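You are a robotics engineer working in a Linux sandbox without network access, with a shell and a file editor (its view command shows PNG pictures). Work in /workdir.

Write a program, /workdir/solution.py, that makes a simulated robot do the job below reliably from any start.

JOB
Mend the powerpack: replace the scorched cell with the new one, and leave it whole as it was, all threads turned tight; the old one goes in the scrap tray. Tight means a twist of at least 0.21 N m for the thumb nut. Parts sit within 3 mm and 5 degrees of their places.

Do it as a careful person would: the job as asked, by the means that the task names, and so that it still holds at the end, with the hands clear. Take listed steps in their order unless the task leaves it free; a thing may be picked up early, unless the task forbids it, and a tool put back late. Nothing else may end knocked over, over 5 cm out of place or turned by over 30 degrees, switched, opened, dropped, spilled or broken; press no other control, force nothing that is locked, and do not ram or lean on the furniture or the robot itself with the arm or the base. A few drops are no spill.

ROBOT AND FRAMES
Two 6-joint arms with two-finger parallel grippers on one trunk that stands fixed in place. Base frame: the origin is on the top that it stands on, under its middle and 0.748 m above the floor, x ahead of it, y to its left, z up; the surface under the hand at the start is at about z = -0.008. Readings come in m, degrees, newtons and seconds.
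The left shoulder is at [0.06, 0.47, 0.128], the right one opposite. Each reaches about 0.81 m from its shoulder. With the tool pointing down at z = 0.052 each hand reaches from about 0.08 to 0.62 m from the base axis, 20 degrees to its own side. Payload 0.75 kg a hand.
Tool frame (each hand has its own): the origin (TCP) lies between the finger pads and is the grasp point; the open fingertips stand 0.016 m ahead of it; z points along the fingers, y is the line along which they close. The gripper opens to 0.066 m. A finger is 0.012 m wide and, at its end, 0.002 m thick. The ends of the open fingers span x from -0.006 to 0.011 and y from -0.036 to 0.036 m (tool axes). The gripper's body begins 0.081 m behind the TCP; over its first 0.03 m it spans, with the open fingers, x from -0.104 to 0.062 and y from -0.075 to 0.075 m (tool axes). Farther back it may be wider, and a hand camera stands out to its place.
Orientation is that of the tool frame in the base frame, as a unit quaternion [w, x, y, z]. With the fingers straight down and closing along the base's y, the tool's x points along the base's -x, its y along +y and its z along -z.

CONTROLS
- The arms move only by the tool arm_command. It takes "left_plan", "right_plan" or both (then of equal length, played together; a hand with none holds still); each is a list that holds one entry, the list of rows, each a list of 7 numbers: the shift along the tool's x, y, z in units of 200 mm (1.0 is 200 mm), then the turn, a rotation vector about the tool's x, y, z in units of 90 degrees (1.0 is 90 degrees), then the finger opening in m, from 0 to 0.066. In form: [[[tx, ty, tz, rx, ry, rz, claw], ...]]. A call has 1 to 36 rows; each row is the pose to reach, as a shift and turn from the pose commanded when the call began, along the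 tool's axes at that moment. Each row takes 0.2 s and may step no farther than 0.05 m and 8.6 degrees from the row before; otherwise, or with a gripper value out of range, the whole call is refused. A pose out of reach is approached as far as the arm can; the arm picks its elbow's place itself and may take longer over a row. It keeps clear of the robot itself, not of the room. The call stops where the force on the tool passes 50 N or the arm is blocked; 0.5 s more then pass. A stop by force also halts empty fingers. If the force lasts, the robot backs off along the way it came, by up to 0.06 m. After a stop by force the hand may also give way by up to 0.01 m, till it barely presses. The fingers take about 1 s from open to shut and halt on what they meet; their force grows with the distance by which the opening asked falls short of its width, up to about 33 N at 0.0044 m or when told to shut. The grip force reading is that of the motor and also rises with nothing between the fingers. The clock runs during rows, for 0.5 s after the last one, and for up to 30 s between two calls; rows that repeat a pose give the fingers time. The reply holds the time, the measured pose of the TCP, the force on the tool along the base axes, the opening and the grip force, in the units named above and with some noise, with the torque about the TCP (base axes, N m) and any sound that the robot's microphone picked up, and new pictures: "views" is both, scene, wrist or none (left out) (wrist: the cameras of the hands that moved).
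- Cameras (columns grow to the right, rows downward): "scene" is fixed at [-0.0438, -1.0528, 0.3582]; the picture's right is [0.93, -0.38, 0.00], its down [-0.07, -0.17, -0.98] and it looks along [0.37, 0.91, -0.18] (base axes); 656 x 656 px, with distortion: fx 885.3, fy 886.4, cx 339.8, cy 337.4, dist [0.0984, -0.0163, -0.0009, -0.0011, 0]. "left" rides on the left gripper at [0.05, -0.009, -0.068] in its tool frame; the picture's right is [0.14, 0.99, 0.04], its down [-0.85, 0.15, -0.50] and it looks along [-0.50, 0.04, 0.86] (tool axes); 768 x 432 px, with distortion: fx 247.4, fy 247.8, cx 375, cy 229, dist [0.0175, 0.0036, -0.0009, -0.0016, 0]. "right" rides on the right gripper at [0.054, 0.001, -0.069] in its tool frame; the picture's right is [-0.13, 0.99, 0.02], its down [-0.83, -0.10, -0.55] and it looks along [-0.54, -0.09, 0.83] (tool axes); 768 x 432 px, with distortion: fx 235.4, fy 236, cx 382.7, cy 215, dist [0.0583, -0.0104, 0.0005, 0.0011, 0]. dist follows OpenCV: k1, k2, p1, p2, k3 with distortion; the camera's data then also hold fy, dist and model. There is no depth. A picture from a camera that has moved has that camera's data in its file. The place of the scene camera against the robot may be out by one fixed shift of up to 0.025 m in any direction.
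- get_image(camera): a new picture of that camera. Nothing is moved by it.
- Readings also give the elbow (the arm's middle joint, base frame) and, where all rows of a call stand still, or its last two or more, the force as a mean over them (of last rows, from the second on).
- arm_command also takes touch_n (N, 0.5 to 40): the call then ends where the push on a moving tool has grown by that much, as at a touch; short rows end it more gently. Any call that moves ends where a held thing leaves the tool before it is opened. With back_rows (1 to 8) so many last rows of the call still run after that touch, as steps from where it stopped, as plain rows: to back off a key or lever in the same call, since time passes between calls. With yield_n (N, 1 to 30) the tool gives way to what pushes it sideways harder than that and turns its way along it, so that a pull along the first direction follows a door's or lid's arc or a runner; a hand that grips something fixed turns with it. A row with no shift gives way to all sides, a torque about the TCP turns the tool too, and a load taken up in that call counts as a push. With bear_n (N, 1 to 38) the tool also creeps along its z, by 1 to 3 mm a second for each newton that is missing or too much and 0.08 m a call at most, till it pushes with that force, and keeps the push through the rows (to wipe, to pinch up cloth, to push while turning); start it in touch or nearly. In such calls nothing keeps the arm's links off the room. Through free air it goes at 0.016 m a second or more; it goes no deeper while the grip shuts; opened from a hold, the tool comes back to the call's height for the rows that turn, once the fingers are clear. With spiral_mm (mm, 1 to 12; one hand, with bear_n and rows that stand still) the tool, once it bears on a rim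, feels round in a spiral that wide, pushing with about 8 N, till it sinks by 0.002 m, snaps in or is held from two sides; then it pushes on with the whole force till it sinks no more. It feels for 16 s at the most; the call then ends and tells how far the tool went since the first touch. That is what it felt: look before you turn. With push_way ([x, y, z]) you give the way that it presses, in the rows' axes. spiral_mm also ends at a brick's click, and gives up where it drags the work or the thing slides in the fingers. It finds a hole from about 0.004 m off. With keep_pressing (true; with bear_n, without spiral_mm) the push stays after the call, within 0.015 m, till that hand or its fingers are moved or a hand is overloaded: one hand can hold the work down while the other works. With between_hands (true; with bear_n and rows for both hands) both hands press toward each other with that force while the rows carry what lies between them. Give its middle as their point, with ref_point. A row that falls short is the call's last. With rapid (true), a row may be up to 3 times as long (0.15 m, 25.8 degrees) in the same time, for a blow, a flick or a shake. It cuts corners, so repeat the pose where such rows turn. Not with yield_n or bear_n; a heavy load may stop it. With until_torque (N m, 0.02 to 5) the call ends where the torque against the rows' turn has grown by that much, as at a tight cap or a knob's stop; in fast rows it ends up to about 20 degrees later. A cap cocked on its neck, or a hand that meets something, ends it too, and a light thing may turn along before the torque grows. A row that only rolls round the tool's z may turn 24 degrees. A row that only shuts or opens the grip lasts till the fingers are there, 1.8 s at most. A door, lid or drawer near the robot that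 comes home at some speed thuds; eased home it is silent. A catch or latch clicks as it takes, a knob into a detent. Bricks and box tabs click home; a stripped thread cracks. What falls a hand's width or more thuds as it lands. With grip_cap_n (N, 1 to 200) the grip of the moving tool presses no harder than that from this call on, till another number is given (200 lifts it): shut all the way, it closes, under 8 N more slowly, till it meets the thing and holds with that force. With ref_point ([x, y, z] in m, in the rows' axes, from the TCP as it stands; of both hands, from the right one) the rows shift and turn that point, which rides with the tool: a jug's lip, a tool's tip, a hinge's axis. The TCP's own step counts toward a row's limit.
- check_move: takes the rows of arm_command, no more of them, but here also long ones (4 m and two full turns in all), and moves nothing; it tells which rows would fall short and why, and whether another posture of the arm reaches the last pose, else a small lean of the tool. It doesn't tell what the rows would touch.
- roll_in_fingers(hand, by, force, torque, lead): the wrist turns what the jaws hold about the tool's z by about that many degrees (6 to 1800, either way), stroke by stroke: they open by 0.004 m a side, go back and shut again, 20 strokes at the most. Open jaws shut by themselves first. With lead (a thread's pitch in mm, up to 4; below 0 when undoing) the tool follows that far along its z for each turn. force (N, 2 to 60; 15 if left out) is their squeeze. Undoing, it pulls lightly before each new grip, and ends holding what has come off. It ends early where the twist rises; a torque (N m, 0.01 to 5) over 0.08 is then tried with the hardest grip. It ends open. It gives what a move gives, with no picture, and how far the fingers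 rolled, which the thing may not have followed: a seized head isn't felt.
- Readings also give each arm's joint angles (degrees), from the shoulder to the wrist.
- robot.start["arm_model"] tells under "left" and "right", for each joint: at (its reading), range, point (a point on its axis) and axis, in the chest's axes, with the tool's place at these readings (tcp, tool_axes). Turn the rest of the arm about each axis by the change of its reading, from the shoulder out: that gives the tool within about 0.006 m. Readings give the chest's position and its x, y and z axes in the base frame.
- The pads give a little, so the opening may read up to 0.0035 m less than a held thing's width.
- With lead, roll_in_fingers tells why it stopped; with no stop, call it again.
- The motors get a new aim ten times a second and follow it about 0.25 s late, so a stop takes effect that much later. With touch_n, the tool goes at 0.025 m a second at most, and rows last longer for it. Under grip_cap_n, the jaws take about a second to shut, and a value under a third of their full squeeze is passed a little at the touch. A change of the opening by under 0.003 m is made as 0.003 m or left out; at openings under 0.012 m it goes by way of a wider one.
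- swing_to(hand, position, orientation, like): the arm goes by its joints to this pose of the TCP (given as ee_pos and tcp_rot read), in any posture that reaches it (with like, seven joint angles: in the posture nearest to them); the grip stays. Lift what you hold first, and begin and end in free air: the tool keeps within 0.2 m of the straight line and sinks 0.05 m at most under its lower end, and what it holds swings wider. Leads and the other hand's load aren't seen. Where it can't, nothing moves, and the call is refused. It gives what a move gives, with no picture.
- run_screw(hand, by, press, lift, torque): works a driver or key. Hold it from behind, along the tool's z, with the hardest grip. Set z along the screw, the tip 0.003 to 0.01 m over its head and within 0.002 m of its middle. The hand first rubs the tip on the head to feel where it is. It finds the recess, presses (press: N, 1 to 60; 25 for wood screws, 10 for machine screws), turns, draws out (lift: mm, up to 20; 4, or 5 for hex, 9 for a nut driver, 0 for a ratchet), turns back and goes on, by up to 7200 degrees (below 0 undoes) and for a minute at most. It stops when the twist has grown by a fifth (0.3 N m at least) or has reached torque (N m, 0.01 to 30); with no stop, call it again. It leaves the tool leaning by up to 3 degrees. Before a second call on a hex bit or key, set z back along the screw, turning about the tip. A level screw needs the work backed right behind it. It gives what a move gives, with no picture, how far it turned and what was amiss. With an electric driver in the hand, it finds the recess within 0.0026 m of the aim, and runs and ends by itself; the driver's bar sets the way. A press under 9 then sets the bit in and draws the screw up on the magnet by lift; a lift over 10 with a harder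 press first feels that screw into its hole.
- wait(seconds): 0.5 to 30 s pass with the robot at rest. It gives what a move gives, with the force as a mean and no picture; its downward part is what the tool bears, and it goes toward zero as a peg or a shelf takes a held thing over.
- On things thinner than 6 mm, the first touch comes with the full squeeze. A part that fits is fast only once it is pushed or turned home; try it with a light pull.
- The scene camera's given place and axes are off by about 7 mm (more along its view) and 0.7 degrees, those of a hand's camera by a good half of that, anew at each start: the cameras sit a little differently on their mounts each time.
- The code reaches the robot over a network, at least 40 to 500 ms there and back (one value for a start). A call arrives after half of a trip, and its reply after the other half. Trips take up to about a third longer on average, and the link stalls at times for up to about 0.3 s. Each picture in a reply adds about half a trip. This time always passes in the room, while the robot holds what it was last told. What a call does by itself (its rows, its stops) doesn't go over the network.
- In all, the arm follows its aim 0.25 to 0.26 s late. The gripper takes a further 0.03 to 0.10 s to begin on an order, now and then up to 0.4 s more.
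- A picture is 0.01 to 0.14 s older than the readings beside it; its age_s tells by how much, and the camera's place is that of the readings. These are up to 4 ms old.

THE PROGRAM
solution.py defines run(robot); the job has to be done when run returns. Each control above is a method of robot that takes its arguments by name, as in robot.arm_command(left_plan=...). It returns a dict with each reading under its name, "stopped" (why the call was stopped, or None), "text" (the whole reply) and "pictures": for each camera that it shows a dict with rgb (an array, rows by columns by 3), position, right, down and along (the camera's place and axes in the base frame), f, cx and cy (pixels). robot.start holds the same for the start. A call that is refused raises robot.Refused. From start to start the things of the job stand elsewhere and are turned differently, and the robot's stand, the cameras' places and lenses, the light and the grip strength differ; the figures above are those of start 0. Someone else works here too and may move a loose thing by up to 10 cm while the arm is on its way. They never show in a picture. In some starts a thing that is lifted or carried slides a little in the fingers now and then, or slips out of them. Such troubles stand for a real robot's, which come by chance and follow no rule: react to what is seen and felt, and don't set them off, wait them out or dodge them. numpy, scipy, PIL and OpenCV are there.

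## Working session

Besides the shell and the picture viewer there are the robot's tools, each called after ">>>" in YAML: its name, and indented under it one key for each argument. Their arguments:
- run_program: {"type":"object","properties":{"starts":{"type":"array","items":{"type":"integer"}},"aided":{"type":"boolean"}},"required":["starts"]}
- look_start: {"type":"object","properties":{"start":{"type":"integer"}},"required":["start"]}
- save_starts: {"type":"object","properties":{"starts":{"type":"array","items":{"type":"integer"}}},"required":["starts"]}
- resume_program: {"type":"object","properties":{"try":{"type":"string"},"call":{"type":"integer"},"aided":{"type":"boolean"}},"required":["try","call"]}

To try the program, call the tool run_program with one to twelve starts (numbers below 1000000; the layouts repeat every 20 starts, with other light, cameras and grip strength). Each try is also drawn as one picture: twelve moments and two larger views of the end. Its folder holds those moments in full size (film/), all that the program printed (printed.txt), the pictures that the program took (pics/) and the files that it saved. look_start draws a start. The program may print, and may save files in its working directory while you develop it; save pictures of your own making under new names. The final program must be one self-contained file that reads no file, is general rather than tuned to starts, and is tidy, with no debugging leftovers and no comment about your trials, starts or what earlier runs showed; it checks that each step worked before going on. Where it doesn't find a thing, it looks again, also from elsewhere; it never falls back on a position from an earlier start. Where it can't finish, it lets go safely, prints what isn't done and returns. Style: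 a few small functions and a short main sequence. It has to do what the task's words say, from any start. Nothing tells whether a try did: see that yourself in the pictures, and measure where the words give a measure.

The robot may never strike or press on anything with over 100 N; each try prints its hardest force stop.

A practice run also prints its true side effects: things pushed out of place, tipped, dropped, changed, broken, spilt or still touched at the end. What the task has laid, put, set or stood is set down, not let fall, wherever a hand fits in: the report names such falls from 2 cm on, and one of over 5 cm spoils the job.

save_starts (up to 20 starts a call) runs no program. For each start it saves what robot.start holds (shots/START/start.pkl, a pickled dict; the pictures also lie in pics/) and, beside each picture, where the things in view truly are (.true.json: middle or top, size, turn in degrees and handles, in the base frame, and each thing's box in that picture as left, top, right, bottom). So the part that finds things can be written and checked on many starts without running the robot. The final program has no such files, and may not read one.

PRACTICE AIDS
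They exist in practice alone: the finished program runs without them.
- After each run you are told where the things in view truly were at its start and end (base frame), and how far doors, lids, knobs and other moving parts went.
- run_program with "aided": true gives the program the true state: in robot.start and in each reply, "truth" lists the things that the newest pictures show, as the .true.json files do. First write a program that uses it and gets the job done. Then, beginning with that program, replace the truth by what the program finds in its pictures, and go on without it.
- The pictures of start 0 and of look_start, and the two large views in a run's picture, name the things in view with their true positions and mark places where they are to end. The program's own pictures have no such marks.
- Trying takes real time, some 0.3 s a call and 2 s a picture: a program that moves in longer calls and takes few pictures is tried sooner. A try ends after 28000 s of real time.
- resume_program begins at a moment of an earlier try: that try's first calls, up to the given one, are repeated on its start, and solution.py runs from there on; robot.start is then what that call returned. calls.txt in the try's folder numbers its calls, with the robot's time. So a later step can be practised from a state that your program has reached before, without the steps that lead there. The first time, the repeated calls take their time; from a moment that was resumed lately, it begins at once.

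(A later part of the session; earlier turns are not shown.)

>>> run_program:
  starts: [61,64,67,69,70,71,73,74,75,76,78,79]
  aided: true

```text
start 61: the program ran to its end; ended at 1980 s after 740 calls; force stops 0; side effects: none; picture: runs/056_start61/film.png
truly, at the start (base frame, m): powerpack base middle [0.177, 0.019, 0.059], turned -90.0 degrees; cell middle [0.354, -0.132, 0.026], turned -136.0 degrees; pack hood middle [0.177, 0.019, 0.053], turned -90.0 degrees; carrying handle middle [0.177, 0.019, 0.122], turned -90.0 degrees; thumb nut middle [0.176, 0.11, 0.123], turned -88.0 degrees; thumb nut middle [0.177, -0.072, 0.122], turned 115.0 degrees; pack scrap top [0.336, 0.028, -0.004], turned -36.0 degrees; scrap tray middle [0.336, 0.028, 0.006], turned -36.0 degrees; leaflet middle [0.562, 0.119, 0.135], turned -80.0 degrees; mug middle [0.096, -0.243, 0.04], turned 159.0 degrees
truly, at the end (base frame, m): powerpack base middle [0.178, 0.023, 0.059], turned -89.0 degrees; pack hood middle [0.177, 0.022, 0.053], turned -89.0 degrees; carrying handle middle [0.177, 0.022, 0.122], turned -89.0 degrees; thumb nut middle [0.179, -0.068, 0.122], turned -131.0 degrees; scorched cell middle [0.337, 0.027, 0.029], turned -52.0 degrees; pack scrap top [0.336, 0.028, -0.004], turned -36.0 degrees; mug middle [0.096, -0.243, 0.04], turned 159.0 degrees

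start 64: the simulator could not run this start; take another

start 67: the simulator could not run this start; take another

start 69: the program ran to its end; ended at 1968 s after 734 calls; force stops 0; side effects: none; picture: runs/056_start69/film.png
truly, at the start (base frame, m): powerpack base middle [0.363, 0.071, 0.065], turned -145.0 degrees; cell middle [0.201, 0.047, 0.032], turned 156.0 degrees; pack hood middle [0.363, 0.071, 0.06], turned -145.0 degrees; carrying handle middle [0.363, 0.071, 0.127], turned -145.0 degrees; thumb nut middle [0.436, 0.122, 0.128], turned 170.0 degrees; thumb nut middle [0.291, 0.02, 0.126], turned -145.0 degrees; pack scrap top [0.404, -0.156, 0.004], turned -121.0 degrees; scrap tray middle [0.404, -0.156, 0.015], turned -121.0 degrees; leaflet middle [0.604, 0.111, 0.141], turned -87.0 degrees; mug middle [0.043, -0.214, 0.047], turned -131.0 degrees
truly, at the end (base frame, m): powerpack base middle [0.364, 0.071, 0.065], turned -144.0 degrees; pack hood middle [0.364, 0.072, 0.06], turned -144.0 degrees; carrying handle middle [0.365, 0.07, 0.127], turned -144.0 degrees; thumb nut middle [0.436, 0.122, 0.126], turned -15.0 degrees; thumb nut middle [0.292, 0.019, 0.126], turned 59.0 degrees; scorched cell middle [0.401, -0.154, 0.036], turned 78.0 degrees; pack scrap top [0.404, -0.156, 0.004], turned -121.0 degrees; scrap tray middle [0.404, -0.156, 0.015], turned -121.0 degrees
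take off board: stopped in row 18 (left hand): the held thing left the tool; the commanded pose is now the measured one

start 70: the program ran to its end; ended at 1638 s after 530 calls; force stops 0; side effects: none; picture: runs/056_start70/film.png
truly, at the start (base frame, m): powerpack base middle [0.252, 0.075, 0.067], turned -140.0 degrees; cell middle [0.209, -0.116, 0.032], turned 169.0 degrees; pack hood middle [0.252, 0.075, 0.061], turned -140.0 degrees; carrying handle middle [0.252, 0.075, 0.132], turned -140.0 degrees; thumb nut middle [0.324, 0.136, 0.132], turned -140.0 degrees; thumb nut middle [0.179, 0.014, 0.132], turned -140.0 degrees; pack scrap top [0.22, -0.213, 0.001], turned -92.0 degrees; leaflet middle [0.468, 0.008, 0.125], turned -97.0 degrees; scrap tray middle [0.22, -0.213, 0.012], turned -92.0 degrees
truly, at the end (base frame, m): powerpack base middle [0.212, 0.077, 0.067], turned -125.0 degrees; cell middle [0.251, 0.132, 0.043], turned -42.0 degrees; cell middle [0.235, 0.11, 0.043], turned -125.0 degrees; cell middle [0.22, 0.088, 0.043], turned -125.0 degrees; cell middle [0.204, 0.066, 0.043], turned -125.0 degrees; cell middle [0.189, 0.044, 0.043], turned -125.0 degrees; cell middle [0.173, 0.022, 0.043], turned -125.0 degrees; contact bar middle [0.212, 0.078, 0.082], turned -125.0 degrees; spacer pad middle [0.212, 0.078, 0.092], turned -125.0 degrees; charging board middle [0.212, 0.078, 0.104], turned -125.0 degrees; pack hood middle [0.381, 0.287, 0.029], turned -28.0 degrees; carrying handle middle [0.361, 0.521, 0.015], turned 30.0 degrees; scorched cell middle [0.22, -0.21, 0.036], turned 24.0 degrees; pack scrap top [0.22, -0.212, 0.001], turned -92.0 degrees; leaflet middle [0.462, -0.004, 0.125],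 turned -94.0 degrees; scrap tray middle [0.22, -0.212, 0.012], turned -92.0 degrees
put on board: stopped in row 20 (left hand): the held thing left the tool; the commanded pose is now the measured one
put on hood: stopped in row 6 (left hand): the held thing left the tool; the commanded pose is now the measured one
put on hood: there is no room for the hand
put on hood: there is no room for the hand
put on hood: there is no room for the hand
dev abort

start 71: the program ran to its end; ended at 1877 s after 678 calls; force stops 0; side effects: none; picture: runs/056_start71/film.png
truly, at the start (base frame, m): powerpack base middle [0.173, 0.128, 0.054], turned -126.0 degrees; cell middle [0.236, -0.13, 0.023], turned 9.0 degrees; pack hood middle [0.173, 0.128, 0.049], turned -126.0 degrees; carrying handle middle [0.173, 0.128, 0.112], turned -126.0 degrees; thumb nut middle [0.223, 0.195, 0.113], turned 4.0 degrees; thumb nut middle [0.124, 0.061, 0.111], turned -126.0 degrees; pack scrap top [0.299, -0.233, -0.004], turned -91.0 degrees; leaflet middle [0.484, 0.097, 0.116], turned -101.0 degrees; scrap tray middle [0.299, -0.233, 0.007], turned -91.0 degrees
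truly, at the end (base frame, m): powerpack base middle [0.171, 0.128, 0.054], turned -127.0 degrees; pack hood middle [0.17, 0.128, 0.049], turned -127.0 degrees; carrying handle middle [0.17, 0.127, 0.112], turned -127.0 degrees; thumb nut middle [0.221, 0.194, 0.111], turned 37.0 degrees; thumb nut middle [0.121, 0.061, 0.111], turned -85.0 degrees; scorched cell middle [0.299, -0.232, 0.027], turned 18.0 degrees; pack scrap top [0.299, -0.233, -0.004], turned -91.0 degrees; scrap tray middle [0.299, -0.233, 0.007], turned -91.0 degrees

start 73: the program ran to its end; ended at 1305 s after 440 calls; force stops 0; side effects: none; picture: runs/056_start73/film.png
truly, at the start (base frame, m): powerpack base middle [0.128, 0.121, 0.053], turned -102.0 degrees; cell middle [0.145, -0.073, 0.022], turned 95.0 degrees; pack hood middle [0.128, 0.121, 0.048], turned -102.0 degrees; carrying handle middle [0.128, 0.121, 0.111], turned -102.0 degrees; thumb nut middle [0.145, 0.203, 0.11], turned -102.0 degrees; thumb nut middle [0.111, 0.04, 0.11], turned -102.0 degrees; pack scrap top [0.412, -0.201, -0.005], turned -74.0 degrees; leaflet middle [0.456, 0.143, 0.123], turned -94.0 degrees; scrap tray middle [0.412, -0.201, 0.006], turned -74.0 degrees
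truly, at the end (base frame, m): powerpack base middle [0.126, 0.121, 0.053], turned -102.0 degrees; cell middle [0.138, 0.178, 0.032], turned -102.0 degrees; cell middle [0.133, 0.155, 0.032], turned -102.0 degrees; cell middle [0.128, 0.132, 0.032], turned -102.0 degrees; cell middle [0.123, 0.109, 0.032], turned -102.0 degrees; cell middle [0.118, 0.086, 0.032], turned -102.0 degrees; cell middle [0.113, 0.063, 0.032], turned 80.0 degrees; contact bar middle [0.126, 0.121, 0.066], turned -102.0 degrees; spacer pad middle [0.126, 0.12, 0.075], turned -102.0 degrees; charging board middle [0.267, 0.281, -0.002], turned -30.0 degrees; pack hood middle [0.299, 0.411, 0.038], turned 30.0 degrees; carrying handle middle [0.358, 0.519, 0.008], turned 30.0 degrees; thumb nut middle [0.478, 0.489, 0.0], turned 67.0 degrees; thumb nut middle [0.417, 0.489, 0.0], turned 64.0 degrees; scorched cell middle [0.418, -0.197, 0.026], turned -146.0 degrees; pack scrap top [0.412, -0.201, -0.005], turned -74.0 degrees
put on board: stopped in row 4 (left hand): the held thing left the tool; the commanded pose is now the measured one
put on board: the board has moved
put on board: there is no room for the hand
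put on board: there is no room for the hand
dev abort

start 74: the program ran to its end; ended at 1673 s after 630 calls; force stops 0; side effects: none; picture: runs/056_start74/film.png
truly, at the start (base frame, m): powerpack base middle [0.397, 0.13, 0.06], turned -124.0 degrees; cell middle [0.109, 0.007, 0.028], turned -130.0 degrees; pack hood middle [0.397, 0.13, 0.055], turned -124.0 degrees; carrying handle middle [0.397, 0.13, 0.121], turned -124.0 degrees; thumb nut middle [0.446, 0.202, 0.121], turned 27.0 degrees; thumb nut middle [0.349, 0.057, 0.12], turned -124.0 degrees; pack scrap top [0.427, -0.186, 0.0], turned -88.0 degrees; scrap tray middle [0.427, -0.186, 0.01], turned -88.0 degrees; leaflet middle [0.616, -0.078, 0.125], turned -85.0 degrees; mug middle [0.041, -0.177, 0.044], turned -148.0 degrees
truly, at the end (base frame, m): powerpack base middle [0.393, 0.132, 0.06], turned -125.0 degrees; pack hood middle [0.393, 0.133, 0.055], turned -125.0 degrees; carrying handle middle [0.393, 0.131, 0.121], turned -125.0 degrees; thumb nut middle [0.443, 0.203, 0.121], turned 83.0 degrees; thumb nut middle [0.343, 0.06, 0.121], turned -78.0 degrees; scorched cell middle [0.432, -0.186, 0.032], turned -109.0 degrees; pack scrap top [0.427, -0.186, 0.0], turned -88.0 degrees; scrap tray middle [0.427, -0.186, 0.01], turned -88.0 degrees
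put on handle: stopped in row 7 (left hand): the held thing left the tool; the commanded pose is now the measured one

start 75: the simulator could not run this start; take another

start 76: the program did not end by itself; ended at 162 s after 64 calls; force stops 0; side effects: none; picture: runs/056_start76/film.png
truly, at the start (base frame, m): powerpack base middle [0.328, 0.003, 0.057], turned -135.0 degrees; cell middle [0.157, -0.241, 0.025], turned -138.0 degrees; pack hood middle [0.328, 0.003, 0.052], turned -135.0 degrees; carrying handle middle [0.328, 0.003, 0.119], turned -135.0 degrees; thumb nut middle [0.391, 0.066, 0.12], turned 166.0 degrees; thumb nut middle [0.265, -0.06, 0.12], turned -171.0 degrees; pack scrap top [0.388, -0.176, -0.005], turned -103.0 degrees; scrap tray middle [0.388, -0.176, 0.006], turned -103.0 degrees; leaflet middle [0.605, -0.048, 0.118], turned -93.0 degrees
truly, at the end (base frame, m): powerpack base middle [0.328, 0.003, 0.057], turned -135.0 degrees; cell middle [0.157, -0.241, 0.025], turned -138.0 degrees; pack hood middle [0.328, 0.003, 0.052], turned -135.0 degrees; carrying handle middle [0.328, 0.003, 0.119], turned -135.0 degrees; thumb nut middle [0.391, 0.066, 0.12], turned 166.0 degrees; thumb nut middle [0.265, -0.06, 0.12], turned -171.0 degrees; pack scrap top [0.388, -0.176, -0.005], turned -103.0 degrees; scrap tray middle [0.388, -0.176, 0.006], turned -103.0 degrees; leaflet middle [0.605, -0.048, 0.118], turned -93.0 degrees; mug middle [0.006, -0.263, 0.039], turned -175.0 degrees

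start 78: the program ran to its end; ended at 1758 s after 590 calls; force stops 0; side effects: none; picture: runs/056_start78/film.png
truly, at the start (base frame, m): powerpack base middle [0.243, 0.078, 0.062], turned -30.0 degrees; cell middle [0.146, -0.199, 0.03], turned 156.0 degrees; pack hood middle [0.243, 0.078, 0.057], turned -30.0 degrees; carrying handle middle [0.243, 0.078, 0.122], turned -30.0 degrees; thumb nut middle [0.168, 0.121, 0.122], turned -158.0 degrees; thumb nut middle [0.319, 0.035, 0.122], turned -30.0 degrees; pack scrap top [0.422, -0.133, 0.002], turned -58.0 degrees; scrap tray middle [0.422, -0.133, 0.012], turned -58.0 degrees; leaflet middle [0.591, 0.076, 0.134], turned -87.0 degrees; mug middle [0.024, -0.163, 0.046], turned -138.0 degrees
truly, at the end (base frame, m): powerpack base middle [0.247, 0.083, 0.062], turned -33.0 degrees; pack hood middle [0.247, 0.084, 0.057], turned -33.0 degrees; carrying handle middle [0.248, 0.083, 0.122], turned -33.0 degrees; thumb nut middle [0.175, 0.131, 0.122], turned 78.0 degrees; thumb nut middle [0.32, 0.035, 0.122], turned 175.0 degrees; scorched cell middle [0.426, -0.129, 0.034], turned -104.0 degrees; pack scrap top [0.422, -0.133, 0.002], turned -58.0 degrees

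start 79: the program ran to its end; ended at 1599 s after 518 calls; force stops 0; side effects: none; picture: runs/056_start79/film.png
truly, at the start (base frame, m): powerpack base middle [0.405, 0.089, 0.063], turned -130.0 degrees; cell middle [0.295, 0.086, 0.032], turned 145.0 degrees; pack hood middle [0.405, 0.089, 0.058], turned -130.0 degrees; carrying handle middle [0.405, 0.089, 0.123], turned -130.0 degrees; thumb nut middle [0.46, 0.155, 0.125], turned -138.0 degrees; thumb nut middle [0.35, 0.022, 0.124], turned 157.0 degrees; pack scrap top [0.403, -0.188, 0.004], turned -65.0 degrees; scrap tray middle [0.403, -0.188, 0.015], turned -65.0 degrees; mug middle [0.095, -0.23, 0.047], turned 149.0 degrees; leaflet middle [0.624, -0.061, 0.14], turned -94.0 degrees
truly, at the end (base frame, m): powerpack base middle [0.408, 0.144, 0.063], turned -114.0 degrees; cell middle [0.433, 0.2, 0.042], turned -115.0 degrees; cell middle [0.422, 0.178, 0.042], turned -91.0 degrees; cell middle [0.413, 0.155, 0.042], turned -114.0 degrees; cell middle [0.403, 0.132, 0.042], turned -114.0 degrees; cell middle [0.393, 0.11, 0.042], turned -114.0 degrees; cell middle [0.383, 0.088, 0.042], turned -114.0 degrees; contact bar middle [0.407, 0.144, 0.077], turned -114.0 degrees; spacer pad middle [0.407, 0.144, 0.086], turned -114.0 degrees; charging board middle [0.166, 0.233, 0.006], turned -52.0 degrees; pack hood middle [0.426, 0.366, 0.048], turned 1.0 degrees; carrying handle middle [0.426, 0.435, 0.017], turned 1.0 degrees; scorched cell middle [0.406, -0.183, 0.036], turned 81.0 degrees; pack scrap top [0.405, -0.186, 0.004], turned -65.0 degrees; mug middle [0.095, -0.23, 0.047], turned 149.0 degrees; scrap tray middle [0.405, -0.186, 0.015], turned -65.0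 degrees
take off board: stopped in row 27 (left hand): the held thing left the tool; the commanded pose is now the measured one
put on pad: the pad does not come to rest where it should
put on board: stopped in row 6 (left hand): the held thing left the tool; the commanded pose is now the measured one
put on board: stopped in row 24 (left hand): the held thing left the tool; the commanded pose is now the measured one
put on board: there is no room for the hand
put on board: there is no room for the hand
dev abort
```

```bash
cd /workdir; ls runs | grep 056; for s in 61 69 70 71 73 74 78 79; do python dev/sum.py 056_start$s; done; tail -5 runs/056_start76/log.txt; cat runs/056_start76/printed.txt | tail; ls runs/056_start64 runs/056_start76
```

```text
056_start61
056_start64
056_start67
056_start69
056_start70
056_start71
056_start73
056_start74
056_start75
056_start76
056_start78
056_start79
## 056_start61
[76 p32] 2 take_off nut t236 LOW{'nut': 0.0} tq 0.08 x-1.4..-0.2 z11.6..12.1 p0.2..0.8
[114 p36] 3 take_off nut t380 LOW{'nut': 0.37} tq 0.16
[237 p60] 9 scrap_old_cell t804 LOW{'old cell': 0.41}
[260 p68] 10 fit_new_cell t867 LOW{'pack': 0.61} x2.9..3.7 z8.2..11.8 p-24.3..-0.5
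[335 p84] 12 put_on pad t1078 pecks4 wig0
[421 p105] 15 put_on handle t1290 pecks2 wig0
[456 p112] 16 put_on nut t1382 LOW{'nut': 0.53} tq 0.13 0.13 0.26 0.38 free-1100 max0.15
[584 p138] 17 put_on nut t1636 tq 0.12 0.2 0.34 0.43 free-1109 max0.13
[740 p170]  END t1980 cpu212
## 056_start69
[64 p29] 1 bring_pack_into_reach t170 LOW{'pack': 0.61}
[81 p32] 2 take_off nut t264 tq 0.0 x0.4..0.5 z10.0..13.5 p-3.3..1.0
[119 p36] 3 take_off nut t412 LOW{'nut': 0.41} tq 0.05
[190 p48] 6 take_off board t657 [202 p51] stopped in row 18 (left hand): the held thing left the tool; the commanded pose is now the measured one seek1
[225 p58] 7 take_off pad t753 x3.3..3.3 z4.4..4.5 p0.1..0.2
[313 p78] 10 fit_new_cell t1016 LOW{'pack': 0.61}
[360 p90] 12 put_on pad t1141 pecks4 wig0 x3.5..4.1 z7.3..11.2 p0.3..4.2
[392 p99] 13 put_on board t1213 pecks5 wig0
[479 p121] 16 put_on nut t1426 tq 0.05 0.23 0.34 0.39 free-804 max0.1 pecks4 wig0
[606 p150] 17 put_on nut t1686 LOW{'pack': 0.54} tq 0.02 0.09 0.38 0.46 free-810 max0.12
[734 p177]  END t1968 cpu194
## 056_start70
[82 p32] 2 take_off nut t267 tq 0.1
[120 p36] 3 take_off nut t408 tq 0.08
[159 p40] 4 take_off handle t550 x2.2..2.6 z6.7..11.5 p-0.2..0.3
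[245 p60] 9 scrap_old_cell t805 x-0.9..2.5 z7.0..9.1 p-24.4..0.6
[292 p72] 10 fit_new_cell t959 LOW{'pack': 0.58, 'cell': 0.54} x-2.3..2.7 z5.3..7.8 p-24.4..0.3
[336 p82] 11 put_on bar t1092 LOW{'pack': 0.57}
[358 p88] 12 put_on pad t1152 pecks5 wig0
[397 p98] 13 put_on board t1241 [417 p102] stopped in row 20 (left hand): the held thing left the tool; the commanded pose is now the measured one seek1
[446 p111] 14 put_on hood t1362 LOW{'hood': 0.0} x0.9..4.4 z5.7..8.3 p0.0..0.5 [464 p115] stopped in row 6 (left hand): the held thing left the tool; the commanded pose is now the measured one [525 p137] there is no room for the hand [528 p138] there is no room for the hand [530 p139] there is no room for the hand seek2
[530 p139]  END t1638 cpu220
## 056_start71
[66 p30] 2 take_off nut t231 tq 0.03
[104 p34] 3 take_off nut t375 tq 0.08
[227 p58] 9 scrap_old_cell t787 LOW{'old cell': 0.52}
[270 p70] 10 fit_new_cell t919 LOW{'pack': 0.56, 'cell': 0.51}
[335 p86] 12 put_on pad t1117 pecks2 wig0
[359 p93] 13 put_on board t1176 x4.9..5.3 z10.7..11.1 p0.0..0.8
[418 p105] 15 put_on handle t1334 LOW{'handle': 0.54}
[441 p111] 16 put_on nut t1393 tq 0.01 0.08 0.21 0.44 free-948 max0.08
[556 p135] 17 put_on nut t1622 tq 0.04 0.15 0.39 0.54 free-960 max0.08
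[678 p160]  END t1877 cpu193
## 056_start73
[66 p30] 2 take_off nut t226 LOW{'nut': 0.46} tq 0.07
[105 p34] 3 take_off nut t370 tq 0.08
[145 p38] 4 take_off handle t517 LOW{'handle': 0.54}
[242 p58] 9 scrap_old_cell t818 LOW{'old cell': 0.45, 'tray': 0.51}
[285 p70] 10 fit_new_cell t932 x-0.1..0.4 z4.4..4.9 p0.8..1.4
[341 p82] 12 put_on pad t1065 pecks8 wig0
[404 p95] 13 put_on board t1204 [419 p98] stopped in row 4 (left hand): the held thing left the tool; the commanded pose is now the measured one [432 p104] the board has moved [436 p106] there is no room for the hand [440 p108] there is no room for the hand seek1
[440 p108]  END t1305 cpu186
## 056_start74
[66 p30] 2 take_off nut t200 tq 0.16
[103 p34] 3 take_off nut t336 tq 0.04
[140 p38] 4 take_off handle t473 x3.5..3.5 z5.3..5.4 p-0.3..-0.2
[156 p42] 5 take_off hood t516 x3.0..3.6 z7.3..11.3 p-0.1..0.4
[204 p54] 8 take_off bar t651 x3.6..3.7 z7.7..11.2 p0.3..0.4
[220 p58] 9 scrap_old_cell t699 LOW{'old cell': 0.53}
[398 p100] 15 put_on handle t1160 [413 p103] stopped in row 7 (left hand): the held thing left the tool; the commanded pose is now the measured one seek1
[444 p112] 16 put_on nut t1280 tq 0.07 0.13 0.32 0.28 free-567 max0.13
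[534 p134] 17 put_on nut t1462 tq 0.09 0.11 0.24 0.38 free-574 max0.1
[630 p157]  END t1673 cpu184
## 056_start78
[67 p30] 2 take_off nut t249 LOW{'nut': 0.0} tq 0.06
[106 p34] 3 take_off nut t402 tq 0.09
[144 p38] 4 take_off handle t553 LOW{'handle': 0.5} x3.1..3.4 z9.9..12.9 p1.0..1.8
[227 p58] 9 scrap_old_cell t796 LOW{'old cell': 0.41} x-0.1..3.4 z7.8..9.1 p-23.6..0.0
[268 p70] 10 fit_new_cell t923 LOW{'pack': 0.59}
[409 p104] 15 put_on handle t1310 LOW{'handle': 0.54}
[430 p110] 16 put_on nut t1364 LOW{'pack': 0.59, 'stud': 0.54} tq 0.06 0.14 0.33 0.34 free-402 max0.14
[505 p130] 17 put_on nut t1543 tq 0.02 0.1 0.19 0.39 free-406 max0.09
[590 p151]  END t1758 cpu182
## 056_start79
[64 p29] 1 bring_pack_into_reach t200 LOW{'pack': 0.61}
[78 p32] 2 take_off nut t266 tq 0.01
[115 p36] 3 take_off nut t406 tq 0.01
[193 p48] 6 take_off board t666 [207 p51] stopped in row 27 (left hand): the held thing left the tool; the commanded pose is now the measured one seek1
[265 p66] 9 scrap_old_cell t873 LOW{'old cell': 0.43, 'tray': 0.51}
[313 p78] 10 fit_new_cell t1014 LOW{'pack': 0.61}
[372 p90] 12 put_on pad t1174 LOW{'pad': 0.0} [414 p99] the pad does not come to rest where it should
[471 p112] 13 put_on board t1451 LOW{'board': 0.34} x2.9..4.1 z9.6..19.8 p-0.1..1.2 [491 p116] stopped in row 6 (left hand): the held thing left the tool; the commanded pose is now the measured one [517 p123] stopped in row 24 (left hand): the held thing left the tool; the commanded pose is now the measured one [518 p123] there is no room for the hand [518 p123] there is no room for the hand seek1
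[518 p123]  END t1598 cpu186
[46 p20]  calibrate [ 0.   0.3 -0.2  0.9  0.6  1.3] [-0.   0.   0.5 -0.8 -0.1  0. ] [ 0.2 -0.2 -0. ] s1.008 [322.4   2.7  -5.5   0.    0.   44.3] err[-5.6 -0.3  2.5] tilt0 [1.014]
[46 p20]   adjust right [0.9 0.9 0.9 0.8 0.6]
[46 p20]  calibrate [-1.1 -0.4  0.   3.5 -0.6  0.2] [-7.1 -1.1 -0.1 -0.5  0.1  0. ] [-0.3 -0.2  0. ] s1.008 [322.4   2.7  -5.5   0.    0.   44.3] err[-5.6 -0.3  2.5] tilt0 [1.014]
[46 p20]   adjust right [0.9 0.7 0.6 0.8 1.1 0.7 0.9 0.7 0.8]
[46 p20]  calibrate [-1.2 -0.2 -0.2  3.6 -0.6  0.1] [-8.6 -1.1 -0.6 -0.2  0.2  0.1] [-0.2 -0.3  0. ] s1.008 [322.4   2.7  -5.5   0.    0.   44.3] err[-5.6 -0.3  2.5] tilt0 [1.014]
runs/056_start64:
calls.pkl
log.txt
ov
pics
printed.txt
solution.py
state0.pkl

runs/056_start76:
calls.pkl
calls.txt
film
film.png
log.txt
ov
pics
printed.txt
solution.py
state0.pkl
```

```bash
cd /workdir; cat /sys/fs/cgroup/memory.events /sys/fs/cgroup/memory.peak /sys/fs/cgroup/memory.max 2>/dev/null; dmesg 2>/dev/null | tail -8; for s in 64 67 75 76; do tail -1 runs/056_start$s/log.txt | cut -c1-80; ls -l --time-style=full-iso runs/056_start$s/calls.pkl; cat runs/056_start$s/printed.txt; done; df -h /workdir | tail -1; free -m
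```

```text
[64 p29]  calibrate [-1.   0.5 -0.9  0.   1.5 -4.7] [ 0.9 -0.3  0.7  0.4  0.1  0
-rw-r--r-- 1 agent agent 168597 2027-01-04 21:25:14.977979365 +0000 runs/056_start64/calls.pkl
[64 p29]  calibrate [-0.9  0.  -0.2  0.4 -0.4  1.7] [-12.7  -3.1   0.1  -0.3  -0
-rw-r--r-- 1 agent agent 178560 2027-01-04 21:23:02.889974538 +0000 runs/056_start67/calls.pkl
[64 p29]  calibrate [-0.5 -0.5 -0.2  2.   0.7 -2.7] [-0.5 -2.8  1.5  0.1  0.3  0
-rw-r--r-- 1 agent agent 169758 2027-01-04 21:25:14.785979358 +0000 runs/056_start75/calls.pkl
[46 p20]  calibrate [-1.2 -0.2 -0.2  3.6 -0.6  0.1] [-8.6 -1.1 -0.6 -0.2  0.2  0
-rw-r--r-- 1 agent agent 174338 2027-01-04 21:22:53.909974210 +0000 runs/056_start76/calls.pkl
/dev/vda        252G  9.9G   72G  13% /
               total        used        free      shared  buff/cache   available
Mem:            3984         326        3710          13         143        3658
Swap:              0           0           0
```

```bash
cd /workdir; for s in 61 74 78; do echo == $s; grep 'PEEK\|STEP 1[678]' runs/056_start$s/log.txt | cut -c1-190 | head -48; done | head -110
```

```text
== 61
[456 p112]  === STEP 16 put_on nut t1382 cpu191
[491 p121]  PEEK begin nut [177. 127. 128.] inhand [9.3 6.1 7.5] base [155.  39.  59.] {'yaw': -104.0} [184.3 135.3 135.6  82.2]
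[493 p122]   PEEK pre nut [180. 129. 127.] inhand [2.  8.7 8.1] base [156.  41.  59.] {'yaw': -105.0} [185.2 136.1 135.2 131. ]
[495 p123]   PEEK post nut [178. 129. 127.] inhand [6.5 6.8 8.5] base [156.  41.  59.] {'yaw': -105.0} [185.2 134.8 135.7  85.3]
[497 p124]   PEEK pre nut [178. 129. 127.] inhand [-0.3  8.9  8.2] base [155.  41.  59.] {'yaw': -104.0} [184.9 134.5 135.3 131. ]
[499 p125]   PEEK post nut [177. 129. 126.] inhand [6.4 6.5 9.3] base [155.  41.  59.] {'yaw': -104.0} [184.  134.8 135.3  85.5]
[501 p126]   PEEK pre nut [178. 129. 125.] inhand [-0.3  9.1  9.5] base [155.  41.  59.] {'yaw': -104.0} [185.1 134.6 134.6 131. ]
[503 p127]   PEEK post nut [177. 129. 125.] inhand [6.7 6.6 9.9] base [155.  41.  59.] {'yaw': -104.0} [184.1 135.  135.   85.4]
[513 p128]   PEEK pre nut [177. 129. 125.] inhand [-0.3  9.3  9.7] base [155.  41.  59.] {'yaw': -104.0} [184.2 134.7 134.8 130.8]
[515 p129]   PEEK post nut [177. 129. 124.] inhand [ 4.8  6.5 11.6] base [155.  41.  59.] {'yaw': -104.0} [183.9 133.1 135.6  85.4]
[534 p130]   PEEK pre nut [175. 129. 123.] inhand [-1.9  9.5 12. ] base [154.  41.  59.] {'yaw': -104.0} [183.5 133.6 135.  130.7]
[536 p131]   PEEK post nut [175. 130. 123.] inhand [ 4.   6.7 12.5] base [154.  41.  59.] {'yaw': -103.0} [182.  133.3 135.5  85.4]
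[555 p132]   PEEK pre nut [175. 129. 123.] inhand [-2.  10.1 11.5] base [154.  41.  59.] {'yaw': -104.0} [183.9 133.9 134.6 130.7]
[557 p133]   PEEK post nut [176. 129. 123.] inhand [ 5.6  5.9 11.6] base [154.  41.  59.] {'yaw': -104.0} [182.3 134.  134.7  85.3]
[576 p134]  PEEK before force nut [176. 129. 122.] inhand [-1.5  9.8 12.7] base [154.  41.  59.] {'yaw': -104.0} [184.3 134.2 134.8 131.4]
[577 p135]   PEEK pre nut [176. 129. 122.] inhand [-1.5  9.8 12.7] base [154.  41.  59.] {'yaw': -104.0} [184.3 134.2 134.8 131.4]
[579 p136]   PEEK post nut [177. 130. 122.] inhand [ 5.6  5.8 12.5] base [154.  41.  59.] {'yaw': -104.0} [183.2 134.9 134.6  85.5]
[582 p137]  PEEK force nut [177. 130. 122.] inhand [ 6.6  4.5 12.4] base [154.  41.  59.] {'yaw': -104.0} [183.1 135.  134.5  74.8]
[584 p138]  PEEK end nut [177. 130. 122.] inhand [ 5.9  3.1 12.4] base [154.  41.  59.] {'yaw': -104.0} [181.5 134.6 134.5  74.6]
[584 p138]  === STEP 17 put_on nut t1636 cpu198
[624 p148]  PEEK begin nut [132. -47. 128.] inhand [8.5 9.  8.4] base [154.  41.  59.] {'yaw': -104.0} [142.8 -41.2 136.5  74.9]
[626 p149]   PEEK pre nut [131. -47. 127.] inhand [-0.5 12.4  8.5] base [154.  41.  59.] {'yaw': -104.0} [141.9 -41.3 135.6 119.9]
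[628 p150]   PEEK post nut [131. -47. 127.] inhand [7.4 9.2 9.6] base [154.  41.  59.] {'yaw': -104.0} [141.8 -42.5 136.7  74. ]
[630 p151]   PEEK pre nut [131. -47. 126.] inhand [-1.3 12.4  9.6] base [154.  41.  59.] {'yaw': -104.0} [142.3 -42.1 135.8 119.4]
[632 p152]   PEEK post nut [131. -47. 126.] inhand [ 8.1  9.1 12.6] base [154.  41.  59.] {'yaw': -104.0} [141.9 -41.8 138.7  74.2]
[634 p153]   PEEK pre nut [131. -47. 125.] inhand [-0.8 12.1 11.7] base [154.  41.  59.] {'yaw': -104.0} [141.8 -41.9 136.9 119.6]
[636 p154]   PEEK post nut [131. -47. 125.] inhand [ 7.4  9.3 10.5] base [154.  41.  59.] {'yaw': -104.0} [141.9 -42.5 135.6  74.2]
[646 p155]   PEEK pre nut [130. -47. 124.] inhand [-1.9 12.2 10.9] base [153.  41.  59.] {'yaw': -104.0} [141.3 -42.4 135.  121.6]
[648 p156]   PEEK post nut [130. -47. 124.] inhand [ 8.3  9.5 11.6] base [153.  41.  59.] {'yaw': -104.0} [141.1 -41.4 135.7  76.3]
[667 p157]   PEEK pre nut [132. -48. 124.] inhand [-0. 12. 11.] base [154.  40.  59.] {'yaw': -104.0} [142.3 -42.1 135.2 119.9]
[669 p158]   PEEK post nut [131. -48. 123.] inhand [ 8.7  9.1 13.5] base [153.  40.  59.] {'yaw': -104.0} [142.  -42.3 136.6  74.2]
[688 p159]   PEEK pre nut [131. -48. 123.] inhand [-0.2 12.2 12.8] base [153.  40.  59.] {'yaw': -104.0} [141.6 -42.2 135.9 119.9]
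[690 p160]   PEEK post nut [131. -48. 123.] inhand [ 8.5  8.8 13.7] base [153.  40.  59.] {'yaw': -104.0} [141.7 -42.4 136.8  74. ]
[709 p161]  PEEK before force nut [131. -48. 122.] inhand [-0.6 12.3 13.9] base [153.  40.  59.] {'yaw': -104.0} [141.8 -42.5 136.  120.2]
[710 p162]   PEEK pre nut [131. -48. 122.] inhand [-0.6 12.3 13.9] base [153.  40.  59.] {'yaw': -104.0} [141.8 -42.5 136.  120.2]
[712 p163]   PEEK post nut [131. -48. 122.] inhand [ 8.2  9.1 13.4] base [153.  40.  59.] {'yaw': -104.0} [141.9 -42.7 135.5  74.1]
[715 p164]  PEEK force nut [131. -48. 122.] inhand [ 9.9  7.4 13.3] base [153.  40.  59.] {'yaw': -104.0} [141.9 -42.6 135.4  63.5]
[716 p165]  PEEK before force nut [131. -48. 122.] inhand [ 9.9  7.4 13.3] base [153.  40.  59.] {'yaw': -104.0} [141.9 -42.6 135.4  63.5]
[719 p166]  PEEK force nut [131. -48. 122.] inhand [10.5  6.4 13.3] base [153.  40.  59.] {'yaw': -104.0} [141.9 -42.6 135.4  57.9]
[721 p167]  PEEK end nut [131. -48. 122.] inhand [10.5  6.4 14.6] base [153.  40.  59.] {'yaw': -104.0} [141.9 -42.7 136.7  57.6]
[721 p167]  === STEP 18 put_pack_back t1924 cpu206
== 74
[444 p112]  === STEP 16 put_on nut t1280 cpu169
[477 p121]  PEEK begin nut [445. 203. 125.] inhand [ 4.4 18.1  6.9] base [397. 130.  61.] {'yaw': -123.0} [456.3 217.8 132.  129.1]
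[479 p122]   PEEK pre nut [444. 203. 124.] inhand [-10.3  15.8   7.4] base [396. 130.  60.] {'yaw': -123.0} [455.7 217.8 131.4 175. ]
[481 p123]   PEEK post nut [444. 203. 124.] inhand [ 3.9 18.6  7.4] base [396. 130.  61.] {'yaw': -123.0} [455.9 217.8 131.5 129.5]
[483 p124]   PEEK pre nut [443. 203. 124.] inhand [-10.9  15.8   7.4] base [396. 130.  61.] {'yaw': -123.0} [455.3 217.8 131.4 174.7]
[485 p125]   PEEK post nut [444. 204. 123.] inhand [ 3.2 17.8  8.6] base [396. 130.  60.] {'yaw': -123.0} [455.7 217.7 131.7 129.5]
[487 p126]   PEEK pre nut [443. 203. 123.] inhand [-11.2  15.7   8.7] base [396. 130.  61.] {'yaw': -123.0} [455.6 217.7 131.7 175.1]
[489 p127]   PEEK post nut [444. 204. 123.] inhand [ 2.9 17.8  8.6] base [396. 130.  61.] {'yaw': -123.0} [455.9 217.5 131.7 129.3]
[499 p128]   PEEK pre nut [443. 204. 122.] inhand [-11.4  15.6   9.6] base [396. 131.  61.] {'yaw': -123.0} [455.7 218.5 131.7 175. ]
[501 p129]   PEEK post nut [443. 204. 122.] inhand [ 2.8 18.5  9.7] base [396. 131.  61.] {'yaw': -123.0} [455.5 217.9 131.8 129.5]
[520 p130]   PEEK pre nut [443. 204. 121.] inhand [-11.5  15.2  10.6] base [395. 131.  61.] {'yaw': -123.0} [455.8 218.2 131.7 175.2]
[522 p131]   PEEK post nut [443. 204. 121.] inhand [ 2.2 18.5 10.6] base [396. 131.  60.] {'yaw': -123.0} [455.8 217.5 131.7 129.7]
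[529 p132]  PEEK before force nut [444. 203. 121.] inhand [15.4 -8.9 10.7] base [396. 130.  61.] {'yaw': -123.0} [454.8 217.1 131.7  22.6]
[532 p133]  PEEK force nut [443. 204. 121.] inhand [ 13.9 -10.3  10. ] base [396. 131.  61.] {'yaw': -123.0} [453.4 217.7 130.9  16.5]
[534 p134]  PEEK end nut [444. 204. 121.] inhand [ 12.7 -10.5   9.8] base [396. 130.  60.] {'yaw': -123.0} [453.3 217.6 130.8  16.6]
[534 p134]  === STEP 17 put_on nut t1462 cpu176
[570 p143]  PEEK begin nut [348.  58. 125.] inhand [ 5.8 18.7 10.2] base [396. 131.  61.] {'yaw': -123.0} [363.6  69.7 135.3 109.5]
[572 p144]   PEEK pre nut [348.  58. 124.] inhand [-8.7 17.2 10.9] base [396. 131.  61.] {'yaw': -124.0} [363.1  69.8 135.  154.9]
[574 p145]   PEEK post nut [347.  59. 124.] inhand [ 4.3 18.2 12.1] base [395. 131.  60.] {'yaw': -124.0} [362.8  69.  136.1 109.2]
[576 p146]   PEEK pre nut [347.  58. 123.] inhand [-10.2  17.6  12.4] base [395. 131.  60.] {'yaw': -124.0} [363.7  69.6 135.5 155. ]
[578 p147]   PEEK post nut [347.  58. 123.] inhand [ 5.1 18.9 12.4] base [395. 131.  60.] {'yaw': -124.0} [363.2  68.9 135.4 109. ]
[580 p148]   PEEK pre nut [347.  59. 123.] inhand [-10.4  16.9  11.6] base [395. 131.  60.] {'yaw': -124.0} [363.6  69.8 134.7 154.8]
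[582 p149]   PEEK post nut [347.  59. 123.] inhand [ 4.2 18.1 11.9] base [395. 131.  60.] {'yaw': -124.0} [362.7  68.8 134.9 109. ]
[592 p150]   PEEK pre nut [347.  58. 122.] inhand [-10.2  17.6  12.1] base [395. 131.  60.] {'yaw': -124.0} [363.7  69.5 134.2 154.8]
[594 p151]   PEEK post nut [347.  58. 122.] inhand [ 5.7 18.4 12.2] base [395. 131.  60.] {'yaw': -124.0} [362.5  69.4 134.3 109.1]
[613 p152]   PEEK pre nut [346.  59. 121.] inhand [-10.   17.1  13. ] base [395. 131.  61.] {'yaw': -124.0} [362.4  70.1 134.  154.7]
[615 p153]   PEEK post nut [346.  59. 121.] inhand [ 3.9 18.7 14.7] base [395. 131.  60.] {'yaw': -124.0} [362.4  68.7 135.7 109. ]
[622 p154]  PEEK before force nut [347.  58. 121.] inhand [ 14.7 -10.6  14.9] base [395. 130.  61.] {'yaw': -124.0} [361.3  69.1 135.9   2.3]
[625 p155]  PEEK force nut [346.  59. 121.] inhand [ 12.  -13.6  13.9] base [395. 131.  60.] {'yaw': -124.0} [360.1  70.3 134.9  -9.5]
[627 p156]  PEEK end nut [346.  59. 121.] inhand [ 12.  -13.6  14. ] base [395. 131.  60.] {'yaw': -124.0} [360.1  70.4 135.   -9.4]
[627 p156]  === STEP 18 put_pack_back t1656 cpu182
== 78
[430 p110]  === STEP 16 put_on nut t1364 cpu168
[461 p119]  PEEK begin nut [174. 129. 126.] inhand [ 7.7 12.4  8.5] base [247.  83.  62.] {'yaw': -32.0} [186.5 136.5 134.6  89. ]
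[463 p120]   PEEK pre nut [174. 129. 126.] inhand [-3.3 14.3  8.5] base [247.  83.  62.] {'yaw': -33.0} [186.6 136.4 134.5 133.3]
[465 p121]   PEEK post nut [174. 130. 125.] inhand [ 6.9 12.6  9.4] base [247.  83.  62.] {'yaw': -33.0} [186.7 136.5 134.5  88.2]
[467 p122]   PEEK pre nut [174. 130. 124.] inhand [-4.2 14.1  9.7] base [247.  83.  62.] {'yaw': -33.0} [187.1 136.7 133.8 133.7]
[469 p123]   PEEK post nut [174. 130. 124.] inhand [ 7.2 13.   9.7] base [247.  83.  62.] {'yaw': -33.0} [187.2 136.7 133.8  88.1]
[471 p124]   PEEK pre nut [175. 130. 124.] inhand [-3.6 14.   9.7] base [248.  83.  62.] {'yaw': -33.0} [187.6 137.  133.8 133.7]
[473 p125]   PEEK post nut [174. 130. 123.] inhand [ 7.4 13.  10.7] base [247.  83.  62.] {'yaw': -33.0} [187.2 136.9 133.8  87.9]
[483 p126]   PEEK pre nut [175. 130. 123.] inhand [-3.9 13.9 10.6] base [247.  83.  63.] {'yaw': -33.0} [187.7 136.8 133.7 133.8]
[485 p127]   PEEK post nut [175. 131. 122.] inhand [ 5.9 12.9 11.8] base [248.  84.  62.] {'yaw': -33.0} [188.  136.4 133.9  88.1]
[500 p128]  PEEK before force nut [174. 130. 122.] inhand [-16.    2.2  11.7] base [247.  83.  62.] {'yaw': -33.0} [ 188.5  136.9  133.9 -162.2]
[503 p129]  PEEK force nut [174. 130. 122.] inhand [-16.    4.4  11.3] base [247.  83.  62.] {'yaw': -33.0} [ 188.7  137.5  133.4 -168.2]
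[505 p130]  PEEK end nut [174. 130. 122.] inhand [-16.    4.4  11.4] base [247.  83.  62.] {'yaw': -33.0} [ 188.7  137.5  133.6 -168.5]
[505 p130]  === STEP 17 put_on nut t1543 cpu174
[543 p139]  PEEK begin nut [320.  36. 126.] inhand [ 7.4 16.6  9.3] base [247.  84.  62.] {'yaw': -33.0} [335.   46.3 135.2 100.4]
[545 p140]   PEEK pre nut [320.  36. 125.] inhand [-6.7 17.4  9.5] base [247.  84.  62.] {'yaw': -33.0} [335.3  46.7 134.5 146.1]
[547 p141]   PEEK post nut [320.  36. 125.] inhand [ 6.9 16.8 11.7] base [247.  84.  62.] {'yaw': -33.0} [335.2  46.  136.6 100.9]
[549 p142]   PEEK pre nut [320.  36. 124.] inhand [-7.1 17.5 11.7] base [247.  84.  62.] {'yaw': -33.0} [335.7  46.5 135.7 146.3]
[551 p143]   PEEK post nut [320.  36. 124.] inhand [ 5.9 16.6 11.3] base [247.  84.  62.] {'yaw': -33.0} [335.3  44.9 135.1 100.6]
[553 p144]   PEEK pre nut [320.  36. 123.] inhand [-8.2 17.5 11.3] base [247.  84.  62.] {'yaw': -33.0} [336.5  45.9 134.4 146.1]
[555 p145]   PEEK post nut [320.  36. 123.] inhand [ 6.4 16.7 11.9] base [247.  83.  62.] {'yaw': -33.0} [335.3  45.5 134.8 100.7]
[565 p146]   PEEK pre nut [320.  36. 122.] inhand [-7.5 17.3 12.3] base [247.  84.  62.] {'yaw': -33.0} [335.9  46.2 134.2 146.1]
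[567 p147]   PEEK post nut [320.  36. 122.] inhand [ 7.  16.9 12.6] base [247.  83.  62.] {'yaw': -33.0} [335.3  46.  134.5 100.9]
[582 p148]  PEEK before force nut [320.  36. 122.] inhand [-18.1   1.4  12.3] base [247.  84.  62.] {'yaw': -33.0} [ 335.1   46.2  134.3 -150.3]
[585 p149]  PEEK force nut [320.  35. 122.] inhand [-17.3   5.4  11.9] base [247.  83.  62.] {'yaw': -33.0} [ 334.8   45.6  133.8 -161.7]
[587 p150]  PEEK end nut [320.  35. 122.] inhand [-17.1   5.4  11.9] base [247.  83.  62.] {'yaw': -33.0} [ 334.7   45.5  133.8 -161.9]
[587 p150]  === STEP 18 put_pack_back t1741 cpu180
```

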